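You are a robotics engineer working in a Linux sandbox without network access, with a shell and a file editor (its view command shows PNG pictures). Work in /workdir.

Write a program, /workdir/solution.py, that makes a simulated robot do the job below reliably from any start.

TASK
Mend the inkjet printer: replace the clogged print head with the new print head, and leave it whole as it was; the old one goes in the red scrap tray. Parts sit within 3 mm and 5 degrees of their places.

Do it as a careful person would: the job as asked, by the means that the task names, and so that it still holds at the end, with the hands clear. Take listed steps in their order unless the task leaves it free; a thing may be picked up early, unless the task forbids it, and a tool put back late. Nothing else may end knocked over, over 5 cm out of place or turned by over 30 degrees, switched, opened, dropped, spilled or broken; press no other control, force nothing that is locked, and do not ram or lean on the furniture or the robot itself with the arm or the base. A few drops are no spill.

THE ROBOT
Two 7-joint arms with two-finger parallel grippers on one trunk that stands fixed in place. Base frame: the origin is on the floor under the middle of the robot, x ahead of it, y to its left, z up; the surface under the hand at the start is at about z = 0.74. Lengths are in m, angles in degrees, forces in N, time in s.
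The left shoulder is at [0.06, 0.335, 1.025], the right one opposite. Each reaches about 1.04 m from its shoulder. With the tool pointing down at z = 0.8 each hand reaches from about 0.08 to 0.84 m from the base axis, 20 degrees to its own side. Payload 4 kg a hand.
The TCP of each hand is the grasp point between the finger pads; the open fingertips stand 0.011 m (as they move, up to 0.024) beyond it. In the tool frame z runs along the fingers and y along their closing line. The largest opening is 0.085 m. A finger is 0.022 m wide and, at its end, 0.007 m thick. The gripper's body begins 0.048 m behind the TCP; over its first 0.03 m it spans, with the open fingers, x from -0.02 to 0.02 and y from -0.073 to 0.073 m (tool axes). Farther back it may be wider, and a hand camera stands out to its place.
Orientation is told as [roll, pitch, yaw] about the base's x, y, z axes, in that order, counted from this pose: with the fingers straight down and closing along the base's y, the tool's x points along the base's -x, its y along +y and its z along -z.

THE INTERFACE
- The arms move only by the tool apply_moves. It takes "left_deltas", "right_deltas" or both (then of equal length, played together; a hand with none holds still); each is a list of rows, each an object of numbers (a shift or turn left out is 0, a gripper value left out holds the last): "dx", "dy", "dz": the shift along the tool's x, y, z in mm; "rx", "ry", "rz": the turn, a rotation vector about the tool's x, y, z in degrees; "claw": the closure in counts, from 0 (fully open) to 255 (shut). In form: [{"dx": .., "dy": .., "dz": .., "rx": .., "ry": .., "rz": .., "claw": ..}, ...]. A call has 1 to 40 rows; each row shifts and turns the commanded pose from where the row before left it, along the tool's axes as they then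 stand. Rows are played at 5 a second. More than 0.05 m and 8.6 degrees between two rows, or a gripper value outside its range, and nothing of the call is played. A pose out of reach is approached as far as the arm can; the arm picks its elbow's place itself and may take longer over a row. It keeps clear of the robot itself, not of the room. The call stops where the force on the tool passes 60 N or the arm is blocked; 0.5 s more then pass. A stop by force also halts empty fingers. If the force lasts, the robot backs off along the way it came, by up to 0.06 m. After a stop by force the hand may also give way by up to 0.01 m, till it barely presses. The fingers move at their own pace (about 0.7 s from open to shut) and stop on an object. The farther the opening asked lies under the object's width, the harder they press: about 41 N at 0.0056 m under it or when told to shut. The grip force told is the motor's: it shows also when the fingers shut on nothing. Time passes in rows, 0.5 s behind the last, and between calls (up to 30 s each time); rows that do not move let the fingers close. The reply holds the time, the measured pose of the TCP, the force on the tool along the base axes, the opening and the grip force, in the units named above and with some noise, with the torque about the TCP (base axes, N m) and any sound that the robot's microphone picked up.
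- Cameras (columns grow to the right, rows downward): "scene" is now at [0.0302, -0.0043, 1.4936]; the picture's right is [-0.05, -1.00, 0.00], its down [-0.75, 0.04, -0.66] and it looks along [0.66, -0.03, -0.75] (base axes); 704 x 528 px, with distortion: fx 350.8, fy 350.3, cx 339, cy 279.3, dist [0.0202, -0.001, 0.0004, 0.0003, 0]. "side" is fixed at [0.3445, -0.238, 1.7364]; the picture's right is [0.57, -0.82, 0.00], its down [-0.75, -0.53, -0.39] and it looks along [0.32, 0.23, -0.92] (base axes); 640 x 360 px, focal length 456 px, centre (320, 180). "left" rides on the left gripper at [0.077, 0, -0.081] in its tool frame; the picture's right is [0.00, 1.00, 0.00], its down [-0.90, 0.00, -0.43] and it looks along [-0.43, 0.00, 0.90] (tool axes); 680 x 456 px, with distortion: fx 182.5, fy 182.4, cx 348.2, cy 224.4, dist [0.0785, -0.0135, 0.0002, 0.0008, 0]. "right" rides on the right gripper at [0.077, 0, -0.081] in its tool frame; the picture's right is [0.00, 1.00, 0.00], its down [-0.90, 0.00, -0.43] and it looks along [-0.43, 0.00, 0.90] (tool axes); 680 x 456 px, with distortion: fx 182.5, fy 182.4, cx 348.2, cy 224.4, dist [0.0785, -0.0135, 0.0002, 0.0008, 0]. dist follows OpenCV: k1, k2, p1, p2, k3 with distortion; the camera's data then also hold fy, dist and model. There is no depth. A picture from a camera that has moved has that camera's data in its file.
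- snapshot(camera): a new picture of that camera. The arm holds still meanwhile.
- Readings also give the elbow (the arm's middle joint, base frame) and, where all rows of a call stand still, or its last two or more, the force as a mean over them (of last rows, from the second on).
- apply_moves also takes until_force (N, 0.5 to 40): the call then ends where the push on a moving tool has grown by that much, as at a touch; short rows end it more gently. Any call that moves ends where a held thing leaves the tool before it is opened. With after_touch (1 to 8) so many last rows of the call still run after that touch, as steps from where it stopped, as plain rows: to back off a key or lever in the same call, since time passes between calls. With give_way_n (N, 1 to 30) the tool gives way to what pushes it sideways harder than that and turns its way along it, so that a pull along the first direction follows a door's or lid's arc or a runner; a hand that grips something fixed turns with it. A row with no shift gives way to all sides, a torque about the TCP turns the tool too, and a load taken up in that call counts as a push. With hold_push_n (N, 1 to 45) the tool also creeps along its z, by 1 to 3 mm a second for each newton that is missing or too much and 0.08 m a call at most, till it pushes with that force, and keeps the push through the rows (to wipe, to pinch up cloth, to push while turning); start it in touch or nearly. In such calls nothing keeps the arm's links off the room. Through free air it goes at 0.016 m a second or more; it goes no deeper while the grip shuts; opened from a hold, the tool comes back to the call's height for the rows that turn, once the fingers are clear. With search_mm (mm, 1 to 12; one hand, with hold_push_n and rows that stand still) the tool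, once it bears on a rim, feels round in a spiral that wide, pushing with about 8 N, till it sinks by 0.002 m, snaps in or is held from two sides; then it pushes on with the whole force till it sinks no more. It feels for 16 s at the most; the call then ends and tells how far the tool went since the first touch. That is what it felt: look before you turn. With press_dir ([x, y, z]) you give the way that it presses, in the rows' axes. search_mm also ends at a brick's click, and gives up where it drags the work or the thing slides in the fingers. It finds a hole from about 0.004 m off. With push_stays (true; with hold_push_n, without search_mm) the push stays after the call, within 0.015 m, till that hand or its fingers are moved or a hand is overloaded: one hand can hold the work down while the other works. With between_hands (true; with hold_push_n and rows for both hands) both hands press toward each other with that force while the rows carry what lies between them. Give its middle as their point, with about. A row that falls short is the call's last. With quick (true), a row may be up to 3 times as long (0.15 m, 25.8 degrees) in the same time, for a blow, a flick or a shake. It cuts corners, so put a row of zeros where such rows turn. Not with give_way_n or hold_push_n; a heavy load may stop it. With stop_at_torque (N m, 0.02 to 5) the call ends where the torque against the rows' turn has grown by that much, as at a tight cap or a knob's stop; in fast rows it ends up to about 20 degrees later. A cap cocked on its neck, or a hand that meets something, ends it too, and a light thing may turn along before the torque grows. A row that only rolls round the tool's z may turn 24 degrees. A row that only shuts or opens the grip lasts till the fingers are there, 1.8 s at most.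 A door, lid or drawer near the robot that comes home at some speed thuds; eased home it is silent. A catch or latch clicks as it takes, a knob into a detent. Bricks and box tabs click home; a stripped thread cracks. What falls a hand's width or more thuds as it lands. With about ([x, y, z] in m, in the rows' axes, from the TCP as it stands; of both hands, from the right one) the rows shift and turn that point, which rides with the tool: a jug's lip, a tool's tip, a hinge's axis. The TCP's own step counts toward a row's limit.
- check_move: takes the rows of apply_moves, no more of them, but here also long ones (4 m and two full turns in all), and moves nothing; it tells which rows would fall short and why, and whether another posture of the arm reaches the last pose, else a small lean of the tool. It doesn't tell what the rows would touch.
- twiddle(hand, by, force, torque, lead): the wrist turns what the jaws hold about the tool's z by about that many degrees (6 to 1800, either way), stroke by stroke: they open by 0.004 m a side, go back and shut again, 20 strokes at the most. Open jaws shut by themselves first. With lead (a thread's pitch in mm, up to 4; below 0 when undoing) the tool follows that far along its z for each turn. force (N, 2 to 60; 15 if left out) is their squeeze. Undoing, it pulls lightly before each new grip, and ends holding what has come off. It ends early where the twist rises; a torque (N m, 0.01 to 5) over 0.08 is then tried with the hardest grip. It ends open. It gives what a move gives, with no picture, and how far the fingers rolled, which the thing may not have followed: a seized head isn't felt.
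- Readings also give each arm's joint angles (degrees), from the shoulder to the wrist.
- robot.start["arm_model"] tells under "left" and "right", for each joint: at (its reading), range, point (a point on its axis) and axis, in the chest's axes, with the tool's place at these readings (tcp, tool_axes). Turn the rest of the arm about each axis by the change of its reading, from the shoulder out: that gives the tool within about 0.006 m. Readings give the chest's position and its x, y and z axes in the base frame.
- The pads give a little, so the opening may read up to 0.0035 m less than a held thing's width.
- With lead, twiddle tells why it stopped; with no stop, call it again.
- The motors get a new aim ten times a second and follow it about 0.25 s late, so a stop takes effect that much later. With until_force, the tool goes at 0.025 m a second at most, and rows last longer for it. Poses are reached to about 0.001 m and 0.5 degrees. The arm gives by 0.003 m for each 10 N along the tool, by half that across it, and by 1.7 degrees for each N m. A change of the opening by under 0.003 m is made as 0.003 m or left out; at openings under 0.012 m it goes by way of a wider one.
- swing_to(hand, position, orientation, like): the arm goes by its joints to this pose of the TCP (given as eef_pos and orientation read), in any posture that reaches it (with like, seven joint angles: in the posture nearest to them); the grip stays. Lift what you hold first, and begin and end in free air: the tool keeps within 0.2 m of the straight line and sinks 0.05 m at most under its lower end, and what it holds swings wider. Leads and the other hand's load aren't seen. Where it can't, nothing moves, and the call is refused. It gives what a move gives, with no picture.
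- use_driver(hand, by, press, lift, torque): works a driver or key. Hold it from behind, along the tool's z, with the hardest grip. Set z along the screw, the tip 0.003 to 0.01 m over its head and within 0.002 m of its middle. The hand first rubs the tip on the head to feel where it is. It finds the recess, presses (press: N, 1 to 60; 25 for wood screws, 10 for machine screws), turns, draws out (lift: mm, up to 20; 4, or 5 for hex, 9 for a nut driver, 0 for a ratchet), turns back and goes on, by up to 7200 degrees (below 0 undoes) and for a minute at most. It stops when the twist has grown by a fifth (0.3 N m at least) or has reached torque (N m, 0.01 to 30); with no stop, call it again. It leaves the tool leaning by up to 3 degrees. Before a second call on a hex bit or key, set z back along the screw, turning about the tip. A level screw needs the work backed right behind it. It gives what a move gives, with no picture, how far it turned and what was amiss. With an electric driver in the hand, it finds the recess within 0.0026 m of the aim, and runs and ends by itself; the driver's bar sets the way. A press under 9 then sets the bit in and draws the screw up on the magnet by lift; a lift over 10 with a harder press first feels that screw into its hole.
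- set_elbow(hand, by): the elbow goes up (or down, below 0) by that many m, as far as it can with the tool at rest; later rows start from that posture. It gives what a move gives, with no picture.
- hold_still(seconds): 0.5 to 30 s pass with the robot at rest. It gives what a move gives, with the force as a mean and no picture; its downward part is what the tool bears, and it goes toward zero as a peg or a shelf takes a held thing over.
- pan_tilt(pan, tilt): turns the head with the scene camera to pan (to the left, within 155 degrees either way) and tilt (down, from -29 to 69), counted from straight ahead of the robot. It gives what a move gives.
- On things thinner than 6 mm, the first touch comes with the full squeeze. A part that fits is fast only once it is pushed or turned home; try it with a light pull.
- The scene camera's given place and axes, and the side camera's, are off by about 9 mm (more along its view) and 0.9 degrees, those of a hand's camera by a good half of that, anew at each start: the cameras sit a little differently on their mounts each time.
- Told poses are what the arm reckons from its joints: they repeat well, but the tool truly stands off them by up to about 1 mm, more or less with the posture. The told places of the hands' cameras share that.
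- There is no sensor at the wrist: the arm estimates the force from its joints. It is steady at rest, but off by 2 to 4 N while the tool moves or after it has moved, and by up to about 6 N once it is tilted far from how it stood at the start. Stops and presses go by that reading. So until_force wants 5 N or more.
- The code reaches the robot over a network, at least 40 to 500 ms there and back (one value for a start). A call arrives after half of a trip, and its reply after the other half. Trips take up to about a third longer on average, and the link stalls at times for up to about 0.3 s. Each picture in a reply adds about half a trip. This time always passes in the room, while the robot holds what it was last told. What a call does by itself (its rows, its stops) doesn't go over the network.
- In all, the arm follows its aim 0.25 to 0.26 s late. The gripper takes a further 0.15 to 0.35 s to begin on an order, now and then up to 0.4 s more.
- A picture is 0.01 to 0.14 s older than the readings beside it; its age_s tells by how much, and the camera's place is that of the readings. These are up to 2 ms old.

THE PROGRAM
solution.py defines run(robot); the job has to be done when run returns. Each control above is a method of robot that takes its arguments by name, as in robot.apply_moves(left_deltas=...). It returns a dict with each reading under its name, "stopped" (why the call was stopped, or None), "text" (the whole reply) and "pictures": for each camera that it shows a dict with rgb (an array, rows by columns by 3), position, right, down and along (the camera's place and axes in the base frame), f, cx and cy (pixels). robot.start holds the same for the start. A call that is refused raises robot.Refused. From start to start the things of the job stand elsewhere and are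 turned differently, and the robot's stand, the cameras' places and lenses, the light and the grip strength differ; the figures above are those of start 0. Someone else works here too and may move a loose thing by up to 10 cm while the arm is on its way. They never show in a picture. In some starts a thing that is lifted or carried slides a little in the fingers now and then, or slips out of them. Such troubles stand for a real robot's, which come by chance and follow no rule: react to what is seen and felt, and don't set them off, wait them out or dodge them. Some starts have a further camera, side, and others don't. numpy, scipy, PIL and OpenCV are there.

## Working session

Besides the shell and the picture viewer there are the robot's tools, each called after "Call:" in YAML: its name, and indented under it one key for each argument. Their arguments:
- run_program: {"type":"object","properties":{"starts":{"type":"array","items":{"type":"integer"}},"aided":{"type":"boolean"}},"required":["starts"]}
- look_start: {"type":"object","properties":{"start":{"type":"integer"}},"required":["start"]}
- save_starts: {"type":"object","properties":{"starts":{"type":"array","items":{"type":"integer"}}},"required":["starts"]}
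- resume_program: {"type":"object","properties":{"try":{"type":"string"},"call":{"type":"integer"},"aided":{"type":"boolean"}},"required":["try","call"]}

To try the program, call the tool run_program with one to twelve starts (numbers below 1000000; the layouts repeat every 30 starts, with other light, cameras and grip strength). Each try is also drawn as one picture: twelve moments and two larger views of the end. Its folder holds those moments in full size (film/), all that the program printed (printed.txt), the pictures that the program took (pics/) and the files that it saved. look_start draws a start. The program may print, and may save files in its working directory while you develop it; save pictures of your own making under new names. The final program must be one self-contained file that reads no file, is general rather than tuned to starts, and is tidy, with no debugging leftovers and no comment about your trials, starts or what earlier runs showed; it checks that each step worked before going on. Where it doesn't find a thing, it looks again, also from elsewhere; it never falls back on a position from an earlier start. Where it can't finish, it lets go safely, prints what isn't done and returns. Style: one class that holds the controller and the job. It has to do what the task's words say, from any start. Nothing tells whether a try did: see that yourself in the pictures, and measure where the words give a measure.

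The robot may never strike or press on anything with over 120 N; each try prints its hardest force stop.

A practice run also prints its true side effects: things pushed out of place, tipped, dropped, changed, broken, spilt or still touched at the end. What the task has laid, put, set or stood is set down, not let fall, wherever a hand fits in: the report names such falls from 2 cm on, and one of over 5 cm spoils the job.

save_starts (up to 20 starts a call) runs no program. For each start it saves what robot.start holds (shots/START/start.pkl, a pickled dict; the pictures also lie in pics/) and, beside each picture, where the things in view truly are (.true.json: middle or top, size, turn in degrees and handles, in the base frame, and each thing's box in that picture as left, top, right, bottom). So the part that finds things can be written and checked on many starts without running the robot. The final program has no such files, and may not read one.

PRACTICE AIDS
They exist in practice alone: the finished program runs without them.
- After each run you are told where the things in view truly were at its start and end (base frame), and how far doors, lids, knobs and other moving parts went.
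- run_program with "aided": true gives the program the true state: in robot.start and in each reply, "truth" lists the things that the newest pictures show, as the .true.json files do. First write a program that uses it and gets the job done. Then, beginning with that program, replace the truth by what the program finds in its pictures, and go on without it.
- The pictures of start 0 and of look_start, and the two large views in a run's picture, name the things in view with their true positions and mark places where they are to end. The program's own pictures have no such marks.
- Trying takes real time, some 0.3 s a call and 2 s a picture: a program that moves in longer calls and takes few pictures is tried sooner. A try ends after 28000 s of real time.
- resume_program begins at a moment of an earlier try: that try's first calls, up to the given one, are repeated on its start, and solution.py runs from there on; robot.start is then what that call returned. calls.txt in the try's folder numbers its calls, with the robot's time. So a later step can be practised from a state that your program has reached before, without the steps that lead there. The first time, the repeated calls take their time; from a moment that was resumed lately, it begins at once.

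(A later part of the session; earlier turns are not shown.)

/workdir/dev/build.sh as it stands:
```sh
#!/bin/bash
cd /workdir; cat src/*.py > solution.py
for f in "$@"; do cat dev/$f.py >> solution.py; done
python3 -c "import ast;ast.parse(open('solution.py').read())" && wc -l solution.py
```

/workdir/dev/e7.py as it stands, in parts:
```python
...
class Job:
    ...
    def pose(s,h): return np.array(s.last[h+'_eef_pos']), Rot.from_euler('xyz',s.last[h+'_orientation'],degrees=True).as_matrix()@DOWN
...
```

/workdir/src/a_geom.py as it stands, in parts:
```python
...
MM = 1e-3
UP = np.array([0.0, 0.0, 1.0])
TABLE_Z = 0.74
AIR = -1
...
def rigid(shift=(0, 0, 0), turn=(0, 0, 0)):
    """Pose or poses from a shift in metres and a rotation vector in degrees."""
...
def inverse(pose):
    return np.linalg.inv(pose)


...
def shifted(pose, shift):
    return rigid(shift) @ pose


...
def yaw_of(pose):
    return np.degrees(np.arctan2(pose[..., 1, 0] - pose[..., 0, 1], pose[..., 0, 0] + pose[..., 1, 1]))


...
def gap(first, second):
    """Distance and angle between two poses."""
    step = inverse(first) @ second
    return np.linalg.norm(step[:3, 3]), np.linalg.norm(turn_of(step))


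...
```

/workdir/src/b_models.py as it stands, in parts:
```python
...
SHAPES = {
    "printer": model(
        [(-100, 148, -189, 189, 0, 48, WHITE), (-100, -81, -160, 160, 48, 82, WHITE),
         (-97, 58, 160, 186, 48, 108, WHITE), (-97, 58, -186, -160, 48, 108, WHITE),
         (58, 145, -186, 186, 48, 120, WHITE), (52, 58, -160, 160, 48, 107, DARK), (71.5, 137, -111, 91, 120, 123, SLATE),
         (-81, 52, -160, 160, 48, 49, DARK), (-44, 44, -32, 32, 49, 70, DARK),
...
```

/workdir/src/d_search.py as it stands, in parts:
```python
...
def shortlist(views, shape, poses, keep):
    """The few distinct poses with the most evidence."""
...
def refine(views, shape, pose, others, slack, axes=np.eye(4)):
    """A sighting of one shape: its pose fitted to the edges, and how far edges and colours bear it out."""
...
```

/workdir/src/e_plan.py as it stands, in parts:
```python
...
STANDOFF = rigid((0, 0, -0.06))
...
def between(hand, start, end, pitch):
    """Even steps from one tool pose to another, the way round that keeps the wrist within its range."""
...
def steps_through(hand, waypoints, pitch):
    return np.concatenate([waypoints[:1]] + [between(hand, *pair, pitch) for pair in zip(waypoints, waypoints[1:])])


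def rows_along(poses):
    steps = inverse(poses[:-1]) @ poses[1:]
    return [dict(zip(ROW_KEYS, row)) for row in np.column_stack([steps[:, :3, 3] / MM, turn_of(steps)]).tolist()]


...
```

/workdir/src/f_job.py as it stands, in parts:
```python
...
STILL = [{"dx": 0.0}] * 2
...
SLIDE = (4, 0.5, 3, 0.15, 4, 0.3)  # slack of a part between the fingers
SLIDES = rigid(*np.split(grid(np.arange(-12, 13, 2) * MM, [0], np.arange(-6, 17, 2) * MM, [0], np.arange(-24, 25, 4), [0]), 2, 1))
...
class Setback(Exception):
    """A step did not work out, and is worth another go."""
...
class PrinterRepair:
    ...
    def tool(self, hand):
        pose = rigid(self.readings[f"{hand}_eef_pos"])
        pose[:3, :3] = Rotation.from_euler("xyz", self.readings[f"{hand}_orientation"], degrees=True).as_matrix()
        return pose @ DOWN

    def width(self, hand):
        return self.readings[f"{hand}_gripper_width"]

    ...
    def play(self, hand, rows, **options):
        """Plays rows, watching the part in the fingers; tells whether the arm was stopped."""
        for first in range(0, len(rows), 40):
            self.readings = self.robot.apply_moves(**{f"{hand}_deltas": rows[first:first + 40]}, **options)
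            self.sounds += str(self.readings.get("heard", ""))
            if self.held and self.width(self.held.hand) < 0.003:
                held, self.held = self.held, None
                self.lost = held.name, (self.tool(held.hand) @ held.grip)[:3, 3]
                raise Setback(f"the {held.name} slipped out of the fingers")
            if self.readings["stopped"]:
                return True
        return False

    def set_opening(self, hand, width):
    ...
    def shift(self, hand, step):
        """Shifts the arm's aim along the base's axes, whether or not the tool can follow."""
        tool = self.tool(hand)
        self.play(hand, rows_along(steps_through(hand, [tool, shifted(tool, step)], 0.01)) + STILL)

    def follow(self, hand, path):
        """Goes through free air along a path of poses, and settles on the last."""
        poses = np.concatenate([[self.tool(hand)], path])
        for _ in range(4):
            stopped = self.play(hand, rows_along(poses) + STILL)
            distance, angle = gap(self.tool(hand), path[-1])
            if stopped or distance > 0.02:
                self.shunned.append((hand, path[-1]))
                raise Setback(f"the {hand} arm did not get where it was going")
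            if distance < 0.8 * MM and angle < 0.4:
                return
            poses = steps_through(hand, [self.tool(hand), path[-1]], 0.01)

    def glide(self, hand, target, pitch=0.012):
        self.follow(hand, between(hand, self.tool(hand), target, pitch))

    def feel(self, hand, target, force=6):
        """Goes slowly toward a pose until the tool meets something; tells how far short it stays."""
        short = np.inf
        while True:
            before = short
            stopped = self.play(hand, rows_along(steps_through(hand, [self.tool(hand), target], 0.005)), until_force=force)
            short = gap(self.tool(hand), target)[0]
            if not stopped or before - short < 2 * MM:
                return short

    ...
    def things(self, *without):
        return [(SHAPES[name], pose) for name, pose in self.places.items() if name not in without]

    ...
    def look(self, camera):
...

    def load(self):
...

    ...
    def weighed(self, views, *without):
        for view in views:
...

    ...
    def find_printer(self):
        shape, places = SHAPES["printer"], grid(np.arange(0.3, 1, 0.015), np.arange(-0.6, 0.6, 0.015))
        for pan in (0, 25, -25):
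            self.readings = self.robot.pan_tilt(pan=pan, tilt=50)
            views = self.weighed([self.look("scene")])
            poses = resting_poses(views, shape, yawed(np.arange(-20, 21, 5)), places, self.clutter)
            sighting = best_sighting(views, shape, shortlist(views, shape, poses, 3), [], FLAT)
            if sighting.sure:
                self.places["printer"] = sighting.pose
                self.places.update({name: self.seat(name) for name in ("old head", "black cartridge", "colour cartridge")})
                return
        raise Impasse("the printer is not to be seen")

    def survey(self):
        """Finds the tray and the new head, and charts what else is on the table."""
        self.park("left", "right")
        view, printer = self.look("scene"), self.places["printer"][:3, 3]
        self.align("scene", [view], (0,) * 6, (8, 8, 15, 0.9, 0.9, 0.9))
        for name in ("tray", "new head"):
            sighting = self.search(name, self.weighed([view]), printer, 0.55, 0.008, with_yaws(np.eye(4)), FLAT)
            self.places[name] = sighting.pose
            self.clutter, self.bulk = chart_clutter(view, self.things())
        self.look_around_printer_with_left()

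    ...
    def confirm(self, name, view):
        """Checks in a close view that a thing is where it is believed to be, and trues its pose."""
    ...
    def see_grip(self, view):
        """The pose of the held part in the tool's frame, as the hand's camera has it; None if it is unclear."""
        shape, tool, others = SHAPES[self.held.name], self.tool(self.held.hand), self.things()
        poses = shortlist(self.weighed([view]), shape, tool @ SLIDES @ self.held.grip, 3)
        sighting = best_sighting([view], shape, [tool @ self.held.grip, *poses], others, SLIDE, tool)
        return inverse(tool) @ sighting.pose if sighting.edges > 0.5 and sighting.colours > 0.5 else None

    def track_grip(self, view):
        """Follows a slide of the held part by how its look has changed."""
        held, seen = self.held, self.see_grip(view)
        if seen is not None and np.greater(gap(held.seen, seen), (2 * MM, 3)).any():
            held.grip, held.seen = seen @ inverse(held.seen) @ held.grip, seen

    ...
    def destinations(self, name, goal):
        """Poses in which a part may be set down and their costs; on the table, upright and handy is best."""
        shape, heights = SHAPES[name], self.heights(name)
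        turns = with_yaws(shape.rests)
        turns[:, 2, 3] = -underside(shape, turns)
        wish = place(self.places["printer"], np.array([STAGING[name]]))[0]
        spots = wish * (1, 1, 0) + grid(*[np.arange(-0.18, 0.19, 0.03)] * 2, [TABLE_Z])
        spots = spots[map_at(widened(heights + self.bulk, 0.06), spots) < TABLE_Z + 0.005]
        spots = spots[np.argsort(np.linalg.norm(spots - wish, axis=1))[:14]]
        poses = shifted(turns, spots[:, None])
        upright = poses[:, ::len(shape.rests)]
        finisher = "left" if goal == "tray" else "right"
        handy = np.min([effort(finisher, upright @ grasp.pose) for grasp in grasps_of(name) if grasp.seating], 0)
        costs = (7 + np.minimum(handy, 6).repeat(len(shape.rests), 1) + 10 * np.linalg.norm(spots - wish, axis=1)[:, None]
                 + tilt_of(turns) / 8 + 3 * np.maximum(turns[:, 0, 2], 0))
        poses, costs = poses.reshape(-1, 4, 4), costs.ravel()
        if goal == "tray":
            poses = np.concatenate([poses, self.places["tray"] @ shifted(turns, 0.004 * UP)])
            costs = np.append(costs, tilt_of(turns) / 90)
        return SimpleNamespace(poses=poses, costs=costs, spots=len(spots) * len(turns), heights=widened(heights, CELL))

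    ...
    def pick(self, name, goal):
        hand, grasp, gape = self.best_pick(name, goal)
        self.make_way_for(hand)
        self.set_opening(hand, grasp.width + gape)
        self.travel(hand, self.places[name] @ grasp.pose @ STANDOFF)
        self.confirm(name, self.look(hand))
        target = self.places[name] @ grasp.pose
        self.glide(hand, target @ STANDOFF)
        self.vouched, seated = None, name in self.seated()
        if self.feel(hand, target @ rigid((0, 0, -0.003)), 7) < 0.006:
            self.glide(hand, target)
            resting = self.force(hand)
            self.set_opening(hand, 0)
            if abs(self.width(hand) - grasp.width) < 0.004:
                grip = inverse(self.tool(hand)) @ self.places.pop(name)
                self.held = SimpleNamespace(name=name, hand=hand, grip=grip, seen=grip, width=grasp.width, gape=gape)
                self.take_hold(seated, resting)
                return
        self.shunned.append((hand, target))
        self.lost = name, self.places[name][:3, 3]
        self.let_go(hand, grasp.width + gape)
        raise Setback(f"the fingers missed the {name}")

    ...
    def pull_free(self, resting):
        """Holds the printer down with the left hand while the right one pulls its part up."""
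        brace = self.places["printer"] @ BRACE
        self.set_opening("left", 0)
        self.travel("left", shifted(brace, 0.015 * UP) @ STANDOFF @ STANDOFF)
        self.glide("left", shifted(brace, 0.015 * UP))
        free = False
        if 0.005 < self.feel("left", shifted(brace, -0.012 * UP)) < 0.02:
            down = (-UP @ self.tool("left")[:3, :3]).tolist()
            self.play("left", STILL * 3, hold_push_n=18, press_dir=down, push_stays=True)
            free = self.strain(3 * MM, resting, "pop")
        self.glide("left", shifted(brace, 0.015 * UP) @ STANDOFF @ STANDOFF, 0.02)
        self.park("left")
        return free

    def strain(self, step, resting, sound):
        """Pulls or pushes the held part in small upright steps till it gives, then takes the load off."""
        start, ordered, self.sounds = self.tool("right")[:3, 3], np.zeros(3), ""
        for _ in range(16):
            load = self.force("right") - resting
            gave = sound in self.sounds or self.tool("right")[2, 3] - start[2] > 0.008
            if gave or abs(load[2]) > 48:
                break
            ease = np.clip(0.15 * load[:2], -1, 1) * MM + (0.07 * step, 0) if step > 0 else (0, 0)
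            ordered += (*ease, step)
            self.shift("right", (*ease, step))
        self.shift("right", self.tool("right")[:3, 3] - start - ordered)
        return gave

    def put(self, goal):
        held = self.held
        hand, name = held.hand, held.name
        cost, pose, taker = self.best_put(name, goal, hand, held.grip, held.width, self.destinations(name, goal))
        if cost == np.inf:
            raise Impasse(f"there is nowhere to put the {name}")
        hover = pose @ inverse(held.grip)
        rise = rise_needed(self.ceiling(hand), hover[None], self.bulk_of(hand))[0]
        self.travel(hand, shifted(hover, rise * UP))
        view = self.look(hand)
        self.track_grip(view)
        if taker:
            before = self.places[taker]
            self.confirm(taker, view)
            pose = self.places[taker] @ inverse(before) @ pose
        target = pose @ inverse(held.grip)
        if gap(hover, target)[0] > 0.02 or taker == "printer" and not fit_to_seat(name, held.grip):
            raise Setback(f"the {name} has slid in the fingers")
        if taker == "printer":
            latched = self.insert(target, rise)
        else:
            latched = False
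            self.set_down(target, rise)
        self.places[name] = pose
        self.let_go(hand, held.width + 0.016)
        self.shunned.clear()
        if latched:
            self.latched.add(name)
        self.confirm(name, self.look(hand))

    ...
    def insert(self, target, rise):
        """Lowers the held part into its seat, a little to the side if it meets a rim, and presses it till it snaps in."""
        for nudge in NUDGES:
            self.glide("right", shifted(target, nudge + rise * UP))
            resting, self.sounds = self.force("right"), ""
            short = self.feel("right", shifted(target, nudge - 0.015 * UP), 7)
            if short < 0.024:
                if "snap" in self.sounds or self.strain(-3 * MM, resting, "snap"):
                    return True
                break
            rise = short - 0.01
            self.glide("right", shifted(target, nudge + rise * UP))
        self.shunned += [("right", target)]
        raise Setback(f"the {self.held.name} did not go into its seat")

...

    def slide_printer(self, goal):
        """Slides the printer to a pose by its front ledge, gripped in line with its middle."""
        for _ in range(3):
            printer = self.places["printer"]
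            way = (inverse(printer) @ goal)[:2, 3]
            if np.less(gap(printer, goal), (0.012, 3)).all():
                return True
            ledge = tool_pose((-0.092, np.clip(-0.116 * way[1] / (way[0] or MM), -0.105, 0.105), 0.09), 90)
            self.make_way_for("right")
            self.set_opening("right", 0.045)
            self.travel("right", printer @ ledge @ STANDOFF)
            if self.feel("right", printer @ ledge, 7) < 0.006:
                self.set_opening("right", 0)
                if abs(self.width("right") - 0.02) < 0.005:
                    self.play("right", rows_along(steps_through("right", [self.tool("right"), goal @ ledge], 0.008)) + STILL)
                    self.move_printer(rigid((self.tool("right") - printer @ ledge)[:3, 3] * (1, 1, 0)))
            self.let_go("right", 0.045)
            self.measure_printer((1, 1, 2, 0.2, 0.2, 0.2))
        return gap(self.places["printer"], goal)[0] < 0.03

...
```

View /workdir/pics/m.png

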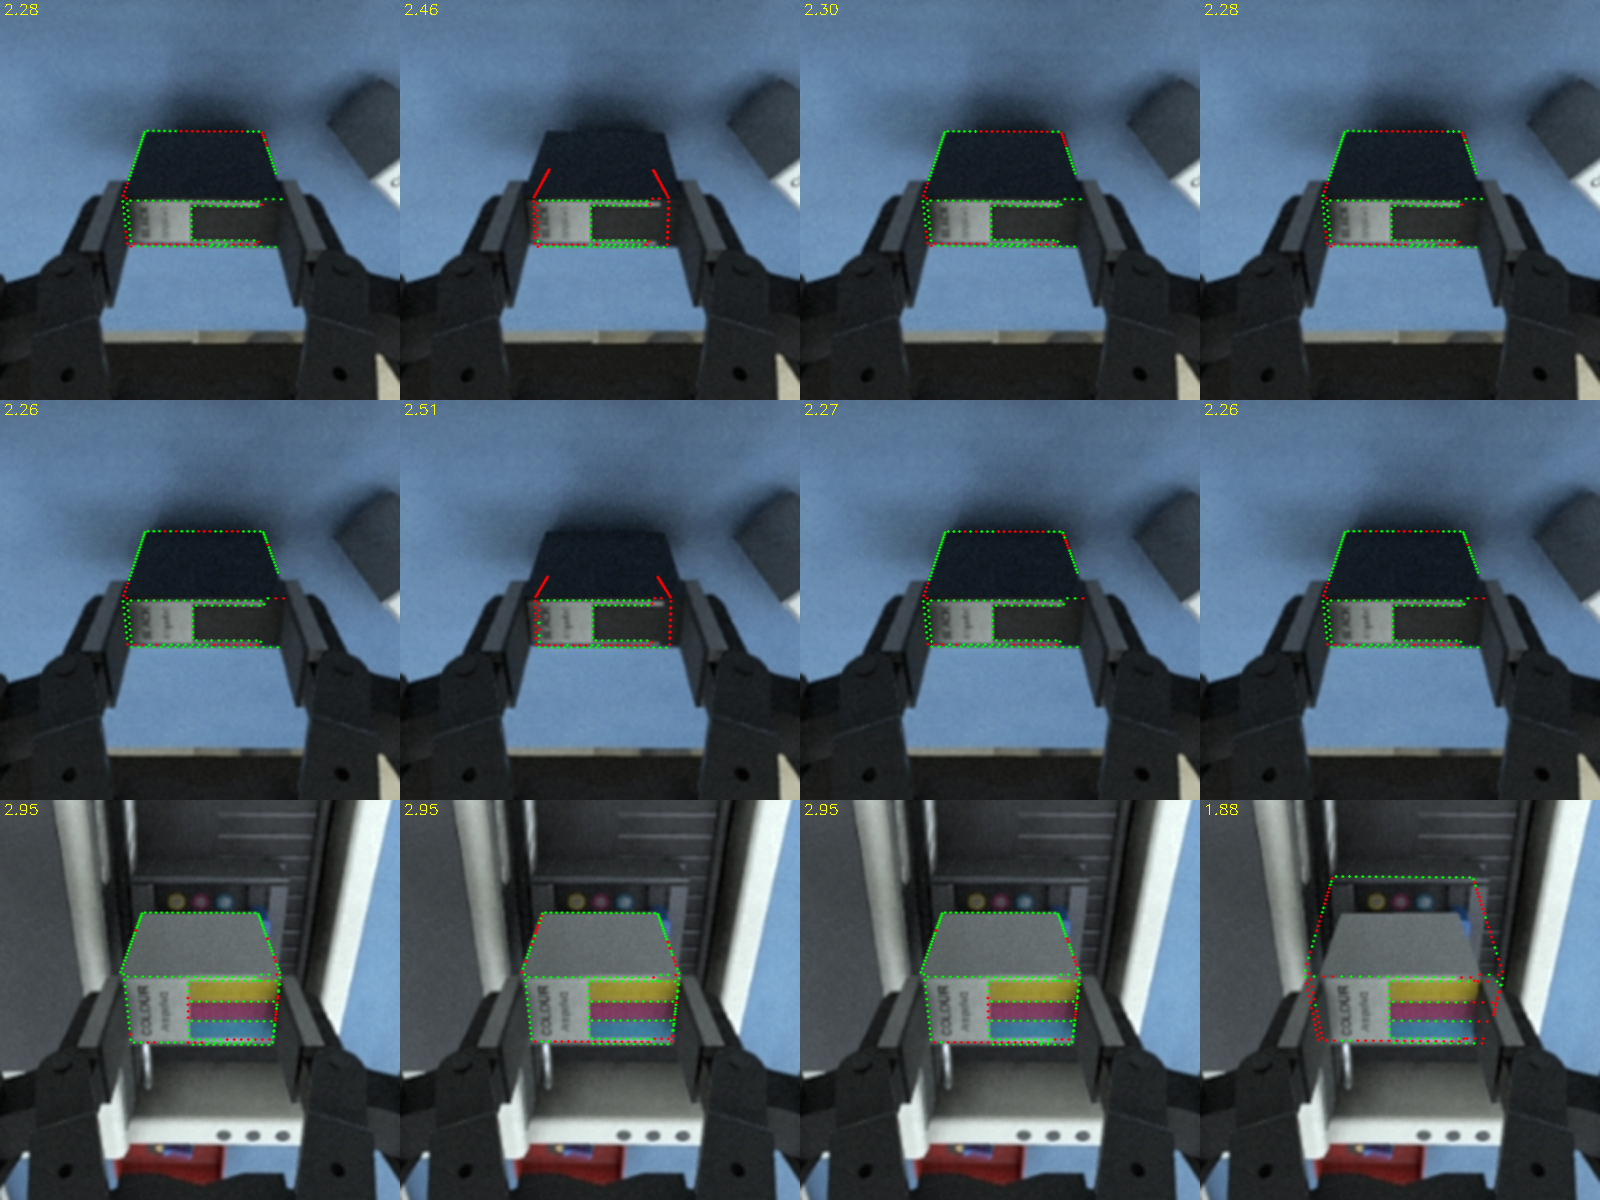

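```bash
cd /workdir && python3 - <<'EOF'
import re
f='src/f_job.py'; s=open(f).read()
def rep(a,b,n=1):
    global s
    assert s.count(a)>=1,a
    assert n==0 or s.count(a)==n,(a,s.count(a))
    s=s.replace(a,b)
rep('''            if self.held and self.width(self.held.hand) < 0.003:
''','''            stopped = self.readings["stopped"] or ""
            if self.held and (self.width(self.held.hand) < 0.003 or "left the tool" in stopped):
''')
rep('''            if self.readings["stopped"]:
                return True
        return False
''','''            if stopped:
                return True
        return False
''')
rep('''        self.play(hand, rows_along(steps_through(hand, [tool, shifted(tool, step)], 0.01)) + STILL)
''','''        return self.play(hand, rows_along(steps_through(hand, [tool, shifted(tool, step)], 0.01)) + STILL)
''')
a=s.index('    def follow(self'); b=s.index('    def feel(self')
s=s[:a]+'''    def follow(self, hand, path):
        """Goes through free air along a path of poses."""
        stopped = self.play(hand, rows_along(np.concatenate([[self.tool(hand)], path])) + STILL)
        if stopped or gap(self.tool(hand), path[-1])[0] > 0.02:
            self.shunned.append((hand, path[-1]))
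            raise Setback(f"the {hand} arm did not get where it was going")

    def glide(self, hand, target, pitch=0.012):
        self.follow(hand, between(hand, self.tool(hand), target, pitch))

    def settle(self, hand, target):
        """Glides to a pose as exactly as the arm's friction allows."""
        for _ in range(4):
            if np.less(gap(self.tool(hand), target), (0.8 * MM, 0.5)).all():
                return
            self.glide(hand, target)

'''+s[b:]
rep('''        self.glide(hand, target @ STANDOFF)
        self.vouched''','''        self.settle(hand, target @ STANDOFF)
        self.vouched''')
rep('''            self.glide(hand, target)
            resting''','''            self.settle(hand, target)
            resting''')
rep('''        self.glide("left", shifted(brace, 0.015 * UP))
''','''        self.settle("left", shifted(brace, 0.015 * UP))
''')
rep('''            self.glide("right", shifted(target, nudge + rise * UP))
            resting''','''            self.settle("right", shifted(target, nudge + rise * UP))
            resting''')
rep('abs(load[2]) > 48','abs(load[2]) > 51')
# printer level
rep('''                self.places["printer"] = sighting.pose
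''','''                self.places["printer"] = rigid((*sighting.pose[:2, 3], TABLE_Z), yaw_of(sighting.pose) * UP)
''')
# in-hand
a=s.index('        shape, tool, others = SHAPES[self.held.name]'); b=s.index('    def track_grip')
s=s[:a]+'''        shape, tool, others = SHAPES[self.held.name], self.tool(self.held.hand), self.things()
        known = tool @ self.held.grip
        poses = [known, *shortlist(self.weighed([view]), shape, tool @ SLIDES @ self.held.grip, 3)]
        best = max((refine([view], shape, pose, others, SLIDE, tool) for pose in poses),
                   key=lambda sighting: sighting.edges + sighting.colours - 8 * gap(known, sighting.pose)[0])
        return inverse(tool) @ best.pose if best.edges > 0.5 and best.colours > 0.5 else None

'''+s[b:]
rep('look_around_printer_with_left','true_left_camera',2)
rep('''        self.confirm(name, self.look(hand))

    def set_down''','''        view = self.look(hand)
        self.confirm(name, view)
        if taker == "tray":
            self.confirm(taker, view)

    def set_down''')
rep('''                    self.play("right", rows_along(steps_through("right", [self.tool("right"), goal @ ledge], 0.008)) + STILL)
''','''                    self.drag(goal @ ledge)
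''')
rep('''    def slide_printer(self, goal):''','''    def drag(self, target):
        """Takes the right hand to a pose although what it grips holds it back, then takes the load off."""
        if not self.play("right", rows_along(steps_through("right", [self.tool("right"), target], 0.008)) + STILL):
            lag = np.clip((target - self.tool("right"))[:3, 3], -0.025, 0.025) * LEVEL
            if not self.shift("right", lag):
                self.shift("right", (self.tool("right") - target)[:3, 3] * LEVEL - lag)

    def slide_printer(self, goal):''')
rep('* (1, 1, 0)','* LEVEL',0)
open(f,'w').write(s)
f='src/e_plan.py'; s=open(f).read(); rep('* (1, 1, 0)','* LEVEL',0); open(f,'w').write(s)
f='src/a_geom.py'; s=open(f).read(); rep('''UP = np.array([0.0, 0.0, 1.0])
''','''UP, LEVEL = np.array([0.0, 0.0, 1.0]), np.array([1.0, 1.0, 0.0])
'''); open(f,'w').write(s)
EOF
dev/build.sh debug; sed -n 299,316p runs/012_start0/printed.txt | cut -c1-220; grep -h "tray" runs/012_start0/printed.txt | cut -c1-200
```

```text
1421 solution.py
PUT old head tray
      #255 apply r 31 t 600.2 [0.6095, 0.0288, 0.8107] [-0.2, 0.1, 165.4] F [1.6, -0.1, -0.7] w 0.0084 j [23, 63, -28, 51, 26, 71, -61]   
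      #256 apply r 3 t 601.5 [0.6089, 0.029, 0.81] [-0.1, -0.3, 165.4] F [0.4, -0.9, -1.7] w 0.0084 j [23, 63, -28, 51, 26, 71, -60]   
    look 041_right
    sighting e 0.48 c 0.68 o 0.32 unsure p[611.6, 56.9, 768.3] yaw 75.6 tilt 8.1
  grip known old head: p[615.4, 55.6, 778.1] yaw 75.6 tilt 0.1 ERR [0.4, -1.4, 1.1] dyaw 0.6 (true tilt 1)
  confirm tray
    sighting e 0.90 c 0.88 o 0.74 SURE p[615.6, 52.7, 739.8] yaw -179.1 tilt 0.1
  confirmed tray: p[615.6, 52.7, 739.8] yaw -179.1 tilt 0.1 ERR [-4.4, -2.3, -0.2] dyaw -179.1 (true tilt 0)
      #258 apply r 3 t 605.0 [0.6096, 0.0261, 0.8105] [-0.1, -0.3, 165.4] F [1.1, -0.1, -0.3] w 0.0084 j [23, 63, -28, 51, 26, 71, -60]   
      #259 apply r 6 t 606.7 [0.6093, 0.0263, 0.8019] [-0.1, -0.3, 165.9] F [-0.2, -0.5, 1.7] w 0.0084 j [23, 63, -28, 52, 26, 70, -60] {'until_force': 6} stopped in row 5 (right hand): the force on the tool changed by a
      #260 apply r 4 t 608.1 [0.6092, 0.0261, 0.8019] [-0.1, -0.3, 165.8] F [0.8, -0.9, 1.3] w 0.0084 j [23, 63, -28, 52, 26, 70, -60] {'until_force': 6} stopped in row 3 (right hand): the force on the tool changed by as
      #261 apply r 1 t 609.7 [0.6093, 0.0262, 0.8018] [-0.1, -0.3, 165.9] F [1.2, -0.4, 0.6] w 0.0235 j [23, 63, -28, 52, 26, 70, -60]   
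      #262 apply r 7 t 611.9 [0.6095, 0.0261, 0.8619] [-0.1, -0.3, 165.9] F [1.1, 0.4, -0.6] w 0.0232 j [23, 60, -28, 48, 24, 77, -58]   
    look 042_right
  confirm old head
    sighting e 0.71 c 0.64 o 0.59 SURE p[614.8, 52.1, 768.5] yaw 76.8 tilt 0.1
  confirmed old head: p[614.8, 52.1, 768.5] yaw 76.8 tilt 0.1 ERR [-0.2, -1.9, -0.5] dyaw 0.8 (true tilt 0)
PICK old head tray right seating True w 8 gape 0.018 p[556.2, -260.9, 867.0] yaw 91.4 tilt 0.2 0.2 s
PUT old head tray
  confirm tray
  confirmed tray: p[615.6, 52.7, 739.8] yaw -179.1 tilt 0.1 ERR [-4.4, -2.3, -0.2] dyaw -179.1 (true tilt 0)
The new head and both cartridges are seated, and the old head lies in the tray.
```

Call:
run_program:
  starts: [6,25,8,19]
  aided: true

```text
start 6: the program ran to its end; ended at 505 s after 270 calls; force stops 0; side effects: none; picture: runs/013_start6/film.png
truly, at the start (base frame, m): new print head middle [0.797, 0.048, 0.765], turned 118.0 degrees; black ink cartridge middle [0.671, -0.224, 0.85], turned -90.0 degrees; colour ink cartridge middle [0.671, -0.251, 0.85], turned -90.0 degrees; clogged print head middle [0.666, -0.24, 0.835], turned -90.0 degrees; scrap tray top [0.62, 0.055, 0.744], turned -90.0 degrees; red scrap tray middle [0.62, 0.055, 0.755], turned -90.0 degrees
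truly, at the end (base frame, m): new print head middle [0.664, -0.245, 0.835], turned -92.0 degrees; black ink cartridge middle [0.669, -0.229, 0.85], turned -92.0 degrees; colour ink cartridge middle [0.668, -0.256, 0.85], turned -92.0 degrees; clogged print head middle [0.621, 0.054, 0.769], turned -15.0 degrees; scrap tray top [0.62, 0.055, 0.744], turned -90.0 degrees; key cap middle [0.573, -0.662, 0.746], turned -116.0 degrees; key cap middle [0.577, -0.713, 0.746], turned -79.0 degrees; key cap middle [0.632, -0.662, 0.746], turned -125.0 degrees
.0, 0.0] r[0.0, 0.0, 0.0]
  confirmed colour cartridge: p[580.6, -270.3, 849.9] yaw 0.3 tilt 0.1 ERR [0.6, 1.7, -0.1] dyaw 0.3 (true tilt 0)
SLIDE to p[666.2, -238.2, 740.0] yaw 0.1 tilt 0.0
      #249 apply r 1 t 464.7 [0.5808, -0.271, 0.9433] [0.0, -0.1, 90.0] F [1.4, 0.2, -0.2] w 0.0448 j [-6, 36, -21, 78, 13, 68, -106]   
      #251 apply r 11 t 467.7 [0.4837, -0.2867, 0.889] [-0.3, 0.0, 90.4] F [-0.5, 0.4, 3.3] w 0.0448 j [-10, 28, -22, 104, 14, 50, -108]   
      #252 apply r 12 t 470.7 [0.4839, -0.2868, 0.8302] [-0.3, 0.0, 90.4] F [0.2, 0.3, 2.7] w 0.0448 j [-8, 34, -20, 108, 17, 41, -111] {'until_force': 7}  
      #253 apply r 1 t 472.5 [0.484, -0.2868, 0.8306] [-0.2, 0.0, 90.2] F [1.4, 0.5, 3.8] w 0.02 j [-8, 34, -20, 108, 17, 41, -111]   
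      #254 apply r 14 t 475.9 [0.566, -0.2685, 0.8254] [0.8, 0.2, 88.8] F [-10.6, -2.8, 0.3] w 0.02 j [-4, 43, -18, 89, 16, 51, -111]   
      #255 apply r 3 t 477.1 [0.5718, -0.2649, 0.8253] [0.9, 0.4, 88.5] F [-15.8, -4.1, 0.5] w 0.02 j [-4, 44, -19, 88, 17, 52, -112]   
      #256 apply r 4 t 478.4 [0.5716, -0.2648, 0.8254] [0.5, 0.4, 88.6] F [3.0, 1.2, -2.4] w 0.02 j [-4, 44, -19, 88, 17, 52, -112]   
      #257 apply r 1 t 479.9 [0.5718, -0.265, 0.8295] [0.0, -0.1, 90.1] F [1.1, 1.5, 2.5] w 0.0448 j [-5, 43, -19, 89, 17, 51, -110]   
      #258 apply r 7 t 481.9 [0.5712, -0.2646, 0.8892] [0.0, -0.1, 90.1] F [0.0, -0.4, 0.9] w 0.0448 j [-5, 38, -20, 85, 14, 59, -108]   
      #259 apply r 1 t 483.3 [0.5712, -0.2646, 0.8892] [0.0, -0.1, 90.1] F [0.0, -0.5, 0.9] w 0.0848 j [-5, 38, -20, 85, 14, 59, -108]   
      #261 apply r 8 t 485.8 [0.6638, -0.2382, 0.9402] [0.2, 0.2, 84.0] F [0.0, 0.7, 1.7] w 0.0848 j [1, 48, -18, 55, 14, 79, -112]   
    look 040_right
      #264 apply r 18 t 490.4 [0.6639, -0.2382, 0.94] [0.1, 0.2, -170.9] F [2.3, 0.5, 1.1] w 0.0848 j [-7, 52, -41, 55, 31, 82, -17]   
    look 041_right
      #267 apply r 18 t 494.9 [0.6638, -0.2378, 0.9393] [0.1, 0.0, -65.9] F [0.9, 2.1, 2.6] w 0.0848 j [-12, 58, -60, 55, 47, 88, 81]   
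    look 042_right
    fit share 0.82 mount p[-0.1, 0.1, 0.2] r[-0.0, -0.0, -0.0]
  measured printer: p[663.8, -243.3, 739.9] yaw -1.7 tilt 0.1 ERR [-0.2, 1.9, -0.1] dyaw 0.3 (true tilt 0) mount p[4.5, -3.9, 6.7] r[0.1, 0.6, 0.1]
      #270 apply r 23 t 504.5 [0.3213, -0.5215, 1.0215] [0.1, -0.2, 145.0] F [1.6, 0.8, 1.3] w 0.0848 j [-70, 6, -38, 106, 4, 69, -4]   
The new head and both cartridges are seated, and the old head lies in the tray.
real time 625 s, cpu 64 s

start 25: the program ran to its end; ended at 649 s after 329 calls; force stops 0; side effects: none; picture: runs/013_start25/film.png
truly, at the start (base frame, m): new print head middle [0.769, 0.256, 0.765], turned -136.0 degrees; black ink cartridge middle [0.671, -0.024, 0.85], turned -90.0 degrees; colour ink cartridge middle [0.671, -0.051, 0.85], turned -90.0 degrees; clogged print head middle [0.666, -0.04, 0.835], turned -90.0 degrees; scrap tray top [0.62, 0.255, 0.744], turned -90.0 degrees; red scrap tray middle [0.62, 0.255, 0.755], turned -90.0 degrees; inkjet printer middle [0.69, -0.04, 0.802], turned -90.0 degrees
truly, at the end (base frame, m): new print head middle [0.668, -0.047, 0.835], turned -92.0 degrees; black ink cartridge middle [0.674, -0.031, 0.85], turned -92.0 degrees; colour ink cartridge middle [0.673, -0.058, 0.85], turned -92.0 degrees; clogged print head middle [0.618, 0.255, 0.769], turned 165.0 degrees; scrap tray top [0.62, 0.255, 0.744], turned -90.0 degrees; key cap middle [0.577, -0.513, 0.746], turned -79.0 degrees; key cap middle [0.573, -0.462, 0.746], turned -116.0 degrees; key cap middle [0.628, -0.515, 0.746], turned -107.0 degrees; key cap middle [0.632, -0.462, 0.746], turned -125.0 degrees
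it share 0.80 mount p[0.1, -0.1, -0.3] r[0.0, -0.0, -0.0]
  measured printer: p[658.3, -48.1, 740.0] yaw -3.3 tilt 0.1 ERR [0.3, 1.6, -0.0] dyaw -0.3 (true tilt 0) mount p[4.0, -3.1, 10.7] r[0.1, 0.2, 0.4]
      #308 apply r 1 t 604.6 [0.6396, -0.0562, 0.9384] [9.6, -2.5, -49.6] F [1.0, -1.9, 0.8] w 0.0448 j [3, 53, -55, 62, 45, 73, 80]   
      #310 apply r 34 t 612.3 [0.5603, -0.1484, 0.89] [0.0, 0.0, 87.0] F [1.9, 0.0, 2.8] w 0.0448 j [18, 38, -4, 82, 3, 60, -115]   
      #311 apply r 13 t 615.5 [0.5598, -0.1475, 0.8294] [-0.3, 0.0, 86.6] F [0.0, -1.8, 1.8] w 0.0448 j [18, 43, -3, 86, 3, 51, -116] {'until_force': 7}  
      #312 apply r 1 t 617.4 [0.5607, -0.1473, 0.8304] [-0.3, 0.0, 86.8] F [1.6, -1.0, 0.6] w 0.02 j [18, 43, -3, 86, 3, 51, -115]   
      #313 apply r 4 t 618.8 [0.5633, -0.1476, 0.8299] [0.9, 0.4, 87.9] F [-21.0, -6.3, 10.3] w 0.0203 j [18, 44, -3, 83, 3, 54, -114]   
      #314 apply r 4 t 620.2 [0.5731, -0.146, 0.8294] [1.2, 0.8, 88.1] F [-23.8, -10.7, 10.5] w 0.0203 j [18, 45, -3, 80, 3, 56, -114]   
      #315 apply r 4 t 621.6 [0.573, -0.146, 0.8294] [0.5, 0.7, 88.2] F [0.1, -0.4, 1.2] w 0.02 j [18, 45, -4, 81, 4, 55, -115]   
      #316 apply r 1 t 622.9 [0.5728, -0.146, 0.8293] [0.1, -0.1, 89.8] F [-0.1, -0.8, 1.7] w 0.0448 j [17, 44, -5, 82, 4, 54, -113]   
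      #317 apply r 7 t 624.9 [0.5731, -0.146, 0.8897] [0.1, -0.1, 89.8] F [1.4, -0.5, -0.7] w 0.0448 j [17, 40, -5, 78, 3, 62, -112]   
      #318 apply r 1 t 626.3 [0.5732, -0.146, 0.8897] [0.1, -0.1, 89.8] F [1.4, -0.6, -0.7] w 0.0848 j [17, 40, -5, 78, 3, 62, -112]   
      #320 apply r 9 t 629.2 [0.6549, -0.0537, 0.938] [-9.5, -2.5, 100.7] F [1.9, -2.8, -0.9] w 0.0848 j [22, 46, -6, 59, 5, 66, -107]   
    look 050_right
      #323 apply r 18 t 633.9 [0.6547, -0.0539, 0.9384] [0.0, 10.0, -154.8] F [0.7, -1.7, -1.8] w 0.0848 j [12, 48, -29, 59, 24, 68, -13]   
    look 051_right
      #326 apply r 18 t 638.5 [0.6547, -0.0537, 0.9376] [9.8, -2.6, -49.9] F [2.3, -0.8, 0.5] w 0.0848 j [5, 54, -51, 58, 43, 73, 83]   
    look 052_right
    fit share 0.80 mount p[0.0, 0.1, 0.0] r[0.0, 0.0, 0.0]
  measured printer: p[669.2, -45.9, 739.9] yaw -2.4 tilt 0.1 ERR [1.2, 1.3, -0.1] dyaw -0.4 (true tilt 0) mount p[4.0, -3.0, 10.8] r[0.1, 0.2, 0.5]
      #329 apply r 26 t 649.0 [0.3211, -0.5202, 1.0214] [0.2, 0.3, 145.3] F [3.2, 0.5, 1.8] w 0.0848 j [-52, 4, -18, 107, 2, 68, 0]   
The new head and both cartridges are seated, and the old head lies in the tray.
real time 751 s, cpu 80 s

start 8: the program ran to its end; ended at 587 s after 305 calls; force stops 0; side effects: none; picture: runs/013_start8/film.png
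truly, at the start (base frame, m): new print head middle [0.741, 0.202, 0.765], turned 49.0 degrees; black ink cartridge middle [0.621, -0.074, 0.85], turned -90.0 degrees; colour ink cartridge middle [0.621, -0.101, 0.85], turned -90.0 degrees; clogged print head middle [0.616, -0.09, 0.835], turned -90.0 degrees; scrap tray top [0.57, 0.205, 0.744], turned -90.0 degrees; red scrap tray middle [0.57, 0.205, 0.755], turned -90.0 degrees; inkjet printer middle [0.64, -0.09, 0.802], turned -90.0 degrees
truly, at the end (base frame, m): new print head middle [0.621, -0.094, 0.835], turned -92.0 degrees; black ink cartridge middle [0.626, -0.078, 0.85], turned -92.0 degrees; colour ink cartridge middle [0.626, -0.106, 0.85], turned -92.0 degrees; clogged print head middle [0.572, 0.206, 0.769], turned 150.0 degrees; scrap tray top [0.57, 0.205, 0.744], turned -90.0 degrees; key cap middle [0.523, -0.511, 0.746], turned -116.0 degrees; key cap middle [0.527, -0.563, 0.746], turned -79.0 degrees; key cap middle [0.578, -0.565, 0.746], turned -107.0 degrees; key cap middle [0.582, -0.512, 0.746], turned -125.0 degrees; key cap middle [0.633, -0.512, 0.746], turned -59.0 degrees; key cap middle [0.632, -0.566, 0.746], turned -59.0 degrees
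.82 mount p[-0.0, -0.2, 0.3] r[0.0, 0.1, 0.0]
  measured printer: p[585.5, -115.9, 739.7] yaw -1.5 tilt 0.1 ERR [-0.5, 0.3, -0.3] dyaw 0.5 (true tilt 0) mount p[-2.8, 0.0, -18.5] r[0.4, -0.1, 0.1]
      #284 apply r 1 t 542.4 [0.584, -0.106, 0.9396] [0.3, 0.1, -51.7] F [0.1, 0.7, 1.9] w 0.0452 j [-4, 55, -66, 67, 48, 85, 75]   
      #286 apply r 32 t 549.6 [0.4915, -0.2185, 0.8895] [0.0, 0.2, 88.8] F [0.0, 0.0, 1.7] w 0.0452 j [4, 30, -15, 100, 9, 52, -114]   
      #287 apply r 12 t 552.6 [0.4899, -0.2188, 0.8297] [0.1, 0.2, 88.3] F [1.2, 0.4, 2.0] w 0.0452 j [5, 35, -14, 104, 12, 43, -118] {'until_force': 7}  
      #288 apply r 1 t 554.5 [0.4918, -0.2187, 0.83] [-0.2, -0.1, 88.3] F [3.8, 0.3, -0.3] w 0.0201 j [4, 35, -15, 104, 12, 42, -117]   
      #289 apply r 8 t 556.7 [0.5078, -0.2052, 0.829] [1.5, 1.4, 88.7] F [-25.5, -14.8, 13.4] w 0.0205 j [7, 38, -14, 98, 12, 48, -118]   
      #290 apply r 4 t 558.0 [0.5243, -0.193, 0.8284] [1.1, 1.3, 88.6] F [-22.5, -15.1, 6.6] w 0.0201 j [8, 40, -13, 94, 12, 49, -118]   
      #291 apply r 4 t 559.4 [0.5267, -0.1916, 0.8285] [0.2, 0.7, 88.7] F [7.0, 2.5, 1.4] w 0.0201 j [8, 39, -13, 95, 12, 48, -118]   
      #292 apply r 1 t 561.4 [0.5266, -0.1916, 0.8286] [0.2, 0.7, 88.5] F [-1.4, -1.3, 1.2] w 0.0448 j [8, 39, -13, 95, 12, 48, -118]   
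      #293 apply r 7 t 563.4 [0.523, -0.1927, 0.8894] [0.3, 0.2, 89.8] F [-0.8, 1.0, 1.0] w 0.0448 j [7, 34, -14, 92, 10, 56, -115]   
      #294 apply r 1 t 564.8 [0.5221, -0.1929, 0.8892] [0.3, 0.2, 90.3] F [-0.7, 0.6, 0.4] w 0.0847 j [7, 34, -15, 92, 10, 56, -115]   
      #296 apply r 10 t 567.8 [0.6223, -0.089, 0.9402] [0.0, 0.0, 98.4] F [0.8, 0.0, 1.6] w 0.0847 j [16, 47, -16, 55, 12, 78, -111]   
    look 047_right
      #299 apply r 18 t 572.4 [0.6218, -0.089, 0.9401] [0.0, 0.0, -156.3] F [0.4, -0.5, 2.1] w 0.0847 j [8, 51, -39, 55, 30, 82, -16]   
    look 048_right
      #302 apply r 18 t 577.0 [0.6213, -0.0894, 0.9403] [0.3, 0.1, -51.5] F [0.3, 0.5, 1.6] w 0.0847 j [3, 56, -57, 55, 44, 87, 82]   
    look 049_right
    fit share 0.82 mount p[-0.1, 0.1, -0.1] r[-0.0, -0.0, -0.0]
  measured printer: p[620.6, -93.6, 739.7] yaw -1.7 tilt 0.1 ERR [-0.4, 0.6, -0.3] dyaw 0.3 (true tilt 0) mount p[-2.9, 0.1, -18.6] r[0.4, -0.1, 0.1]
      #305 apply r 25 t 587.2 [0.3214, -0.5211, 1.0211] [0.0, -0.3, 145.1] F [1.0, 1.1, 2.2] w 0.0847 j [-62, 6, -28, 106, 3, 69, -2]   
The new head and both cartridges are seated, and the old head lies in the tray.
real time 681 s, cpu 74 s

start 19: the program ran to its end; ended at 871 s after 366 calls; force stops 0; side effects: none; picture: runs/013_start19/film.png
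truly, at the start (base frame, m): new print head middle [0.749, 0.149, 0.765], turned 179.0 degrees; black ink cartridge middle [0.621, -0.074, 0.85], turned -90.0 degrees; colour ink cartridge middle [0.621, -0.101, 0.85], turned -90.0 degrees; clogged print head middle [0.616, -0.09, 0.835], turned -90.0 degrees; scrap tray top [0.616, 0.229, 0.744], turned 28.0 degrees; inkjet printer middle [0.64, -0.09, 0.802], turned -90.0 degrees; red scrap tray middle [0.616, 0.229, 0.755], turned 28.0 degrees; key cap middle [0.523, -0.511, 0.746], turned -116.0 degrees; key cap middle [0.582, -0.512, 0.746], turned -125.0 degrees; key cap middle [0.633, -0.512, 0.746], turned -59.0 degrees
truly, at the end (base frame, m): new print head middle [0.615, -0.096, 0.835], turned -91.0 degrees; black ink cartridge middle [0.62, -0.08, 0.85], turned -90.0 degrees; colour ink cartridge middle [0.62, -0.108, 0.85], turned -91.0 degrees; clogged print head middle [0.612, 0.23, 0.769], turned 103.0 degrees; scrap tray top [0.616, 0.229, 0.744], turned 28.0 degrees; key cap middle [0.523, -0.511, 0.746], turned -116.0 degrees; key cap middle [0.527, -0.563, 0.746], turned -79.0 degrees; key cap middle [0.578, -0.565, 0.746], turned -107.0 degrees; key cap middle [0.582, -0.512, 0.746], turned -125.0 degrees; key cap middle [0.633, -0.512, 0.746], turned -59.0 degrees; key cap middle [0.632, -0.566, 0.746], turned -59.0 degrees
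.82 mount p[0.1, -0.1, 0.3] r[0.0, -0.1, -0.1]
  measured printer: p[623.7, -98.5, 739.8] yaw -2.0 tilt 0.0 ERR [-0.3, 0.6, -0.2] dyaw -0.0 (true tilt 0) mount p[3.2, -1.2, 5.1] r[0.3, -0.5, -0.4]
      #345 apply r 1 t 819.8 [0.6211, -0.0835, 0.9403] [-0.1, -0.3, -50.7] F [0.2, 0.7, 0.5] w 0.0448 j [2, 62, -71, 54, 57, 93, 78]   
      #347 apply r 32 t 827.8 [0.5358, 0.0097, 0.8895] [-0.1, 0.0, 88.2] F [1.8, -1.1, 0.6] w 0.0448 j [22, 48, -28, 68, 22, 69, -142]   
      #348 apply r 12 t 831.1 [0.5356, 0.0096, 0.8293] [0.0, 0.1, 87.7] F [0.0, 0.1, 0.8] w 0.0448 j [22, 52, -27, 72, 24, 62, -144] {'until_force': 7}  
      #349 apply r 1 t 833.2 [0.5364, 0.0097, 0.8294] [-0.2, 0.1, 87.7] F [3.6, 0.9, 1.0] w 0.02 j [22, 52, -27, 72, 24, 62, -144]   
      #350 apply r 4 t 835.0 [0.5314, 0.0092, 0.8293] [-0.4, 0.4, 88.9] F [14.4, -4.7, 1.0] w 0.02 j [22, 51, -27, 73, 24, 61, -144]   
      #351 apply r 4 t 836.6 [0.5256, 0.0107, 0.8295] [-0.4, 0.7, 89.2] F [17.0, -10.3, 0.7] w 0.02 j [23, 51, -27, 74, 25, 61, -144]   
      #352 apply r 4 t 838.3 [0.5254, 0.0107, 0.8295] [-0.1, 0.2, 89.4] F [5.7, 0.2, 1.8] w 0.02 j [23, 51, -27, 74, 24, 61, -143]   
      #353 apply r 1 t 840.0 [0.5248, 0.0103, 0.8292] [0.4, -0.2, 90.3] F [0.2, 1.0, 1.4] w 0.0448 j [22, 51, -28, 74, 24, 61, -142]   
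      #354 apply r 7 t 842.3 [0.5252, 0.0099, 0.8901] [0.4, -0.2, 90.3] F [1.7, -1.2, -0.3] w 0.0448 j [21, 47, -30, 70, 23, 69, -141]   
      #355 apply r 1 t 844.0 [0.5251, 0.0099, 0.8899] [0.4, -0.2, 90.3] F [1.8, -1.2, -0.3] w 0.0847 j [21, 47, -30, 70, 23, 69, -141]   
      #357 apply r 9 t 847.5 [0.6136, -0.0971, 0.9402] [0.1, 0.0, 98.1] F [0.5, 0.2, 1.4] w 0.0847 j [9, 48, -32, 58, 24, 79, -118]   
    look 061_right
      #360 apply r 18 t 853.1 [0.6134, -0.0968, 0.9402] [0.2, 0.3, -156.8] F [1.6, 0.2, 0.4] w 0.0847 j [3, 54, -52, 58, 40, 84, -22]   
    look 062_right
      #363 apply r 18 t 858.8 [0.6131, -0.0968, 0.9401] [-0.1, 0.0, -51.6] F [1.6, -0.7, 0.2] w 0.0847 j [-1, 60, -71, 58, 55, 91, 77]   
    look 063_right
    fit share 0.81 mount p[0.0, 0.0, 0.0] r[-0.0, -0.0, 0.0]
  measured printer: p[614.8, -95.8, 739.8] yaw -0.7 tilt 0.0 ERR [-0.2, 0.8, -0.2] dyaw 0.3 (true tilt 0) mount p[3.2, -1.2, 5.1] r[0.3, -0.5, -0.4]
      #366 apply r 25 t 870.7 [0.3204, -0.5204, 1.0197] [-0.2, 0.0, 145.2] F [2.3, 0.2, 1.0] w 0.0847 j [-90, 10, -61, 106, 9, 69, -9]   
The new head and both cartridges are seated, and the old head lies in the tray.
real time 930 s, cpu 140 s
```

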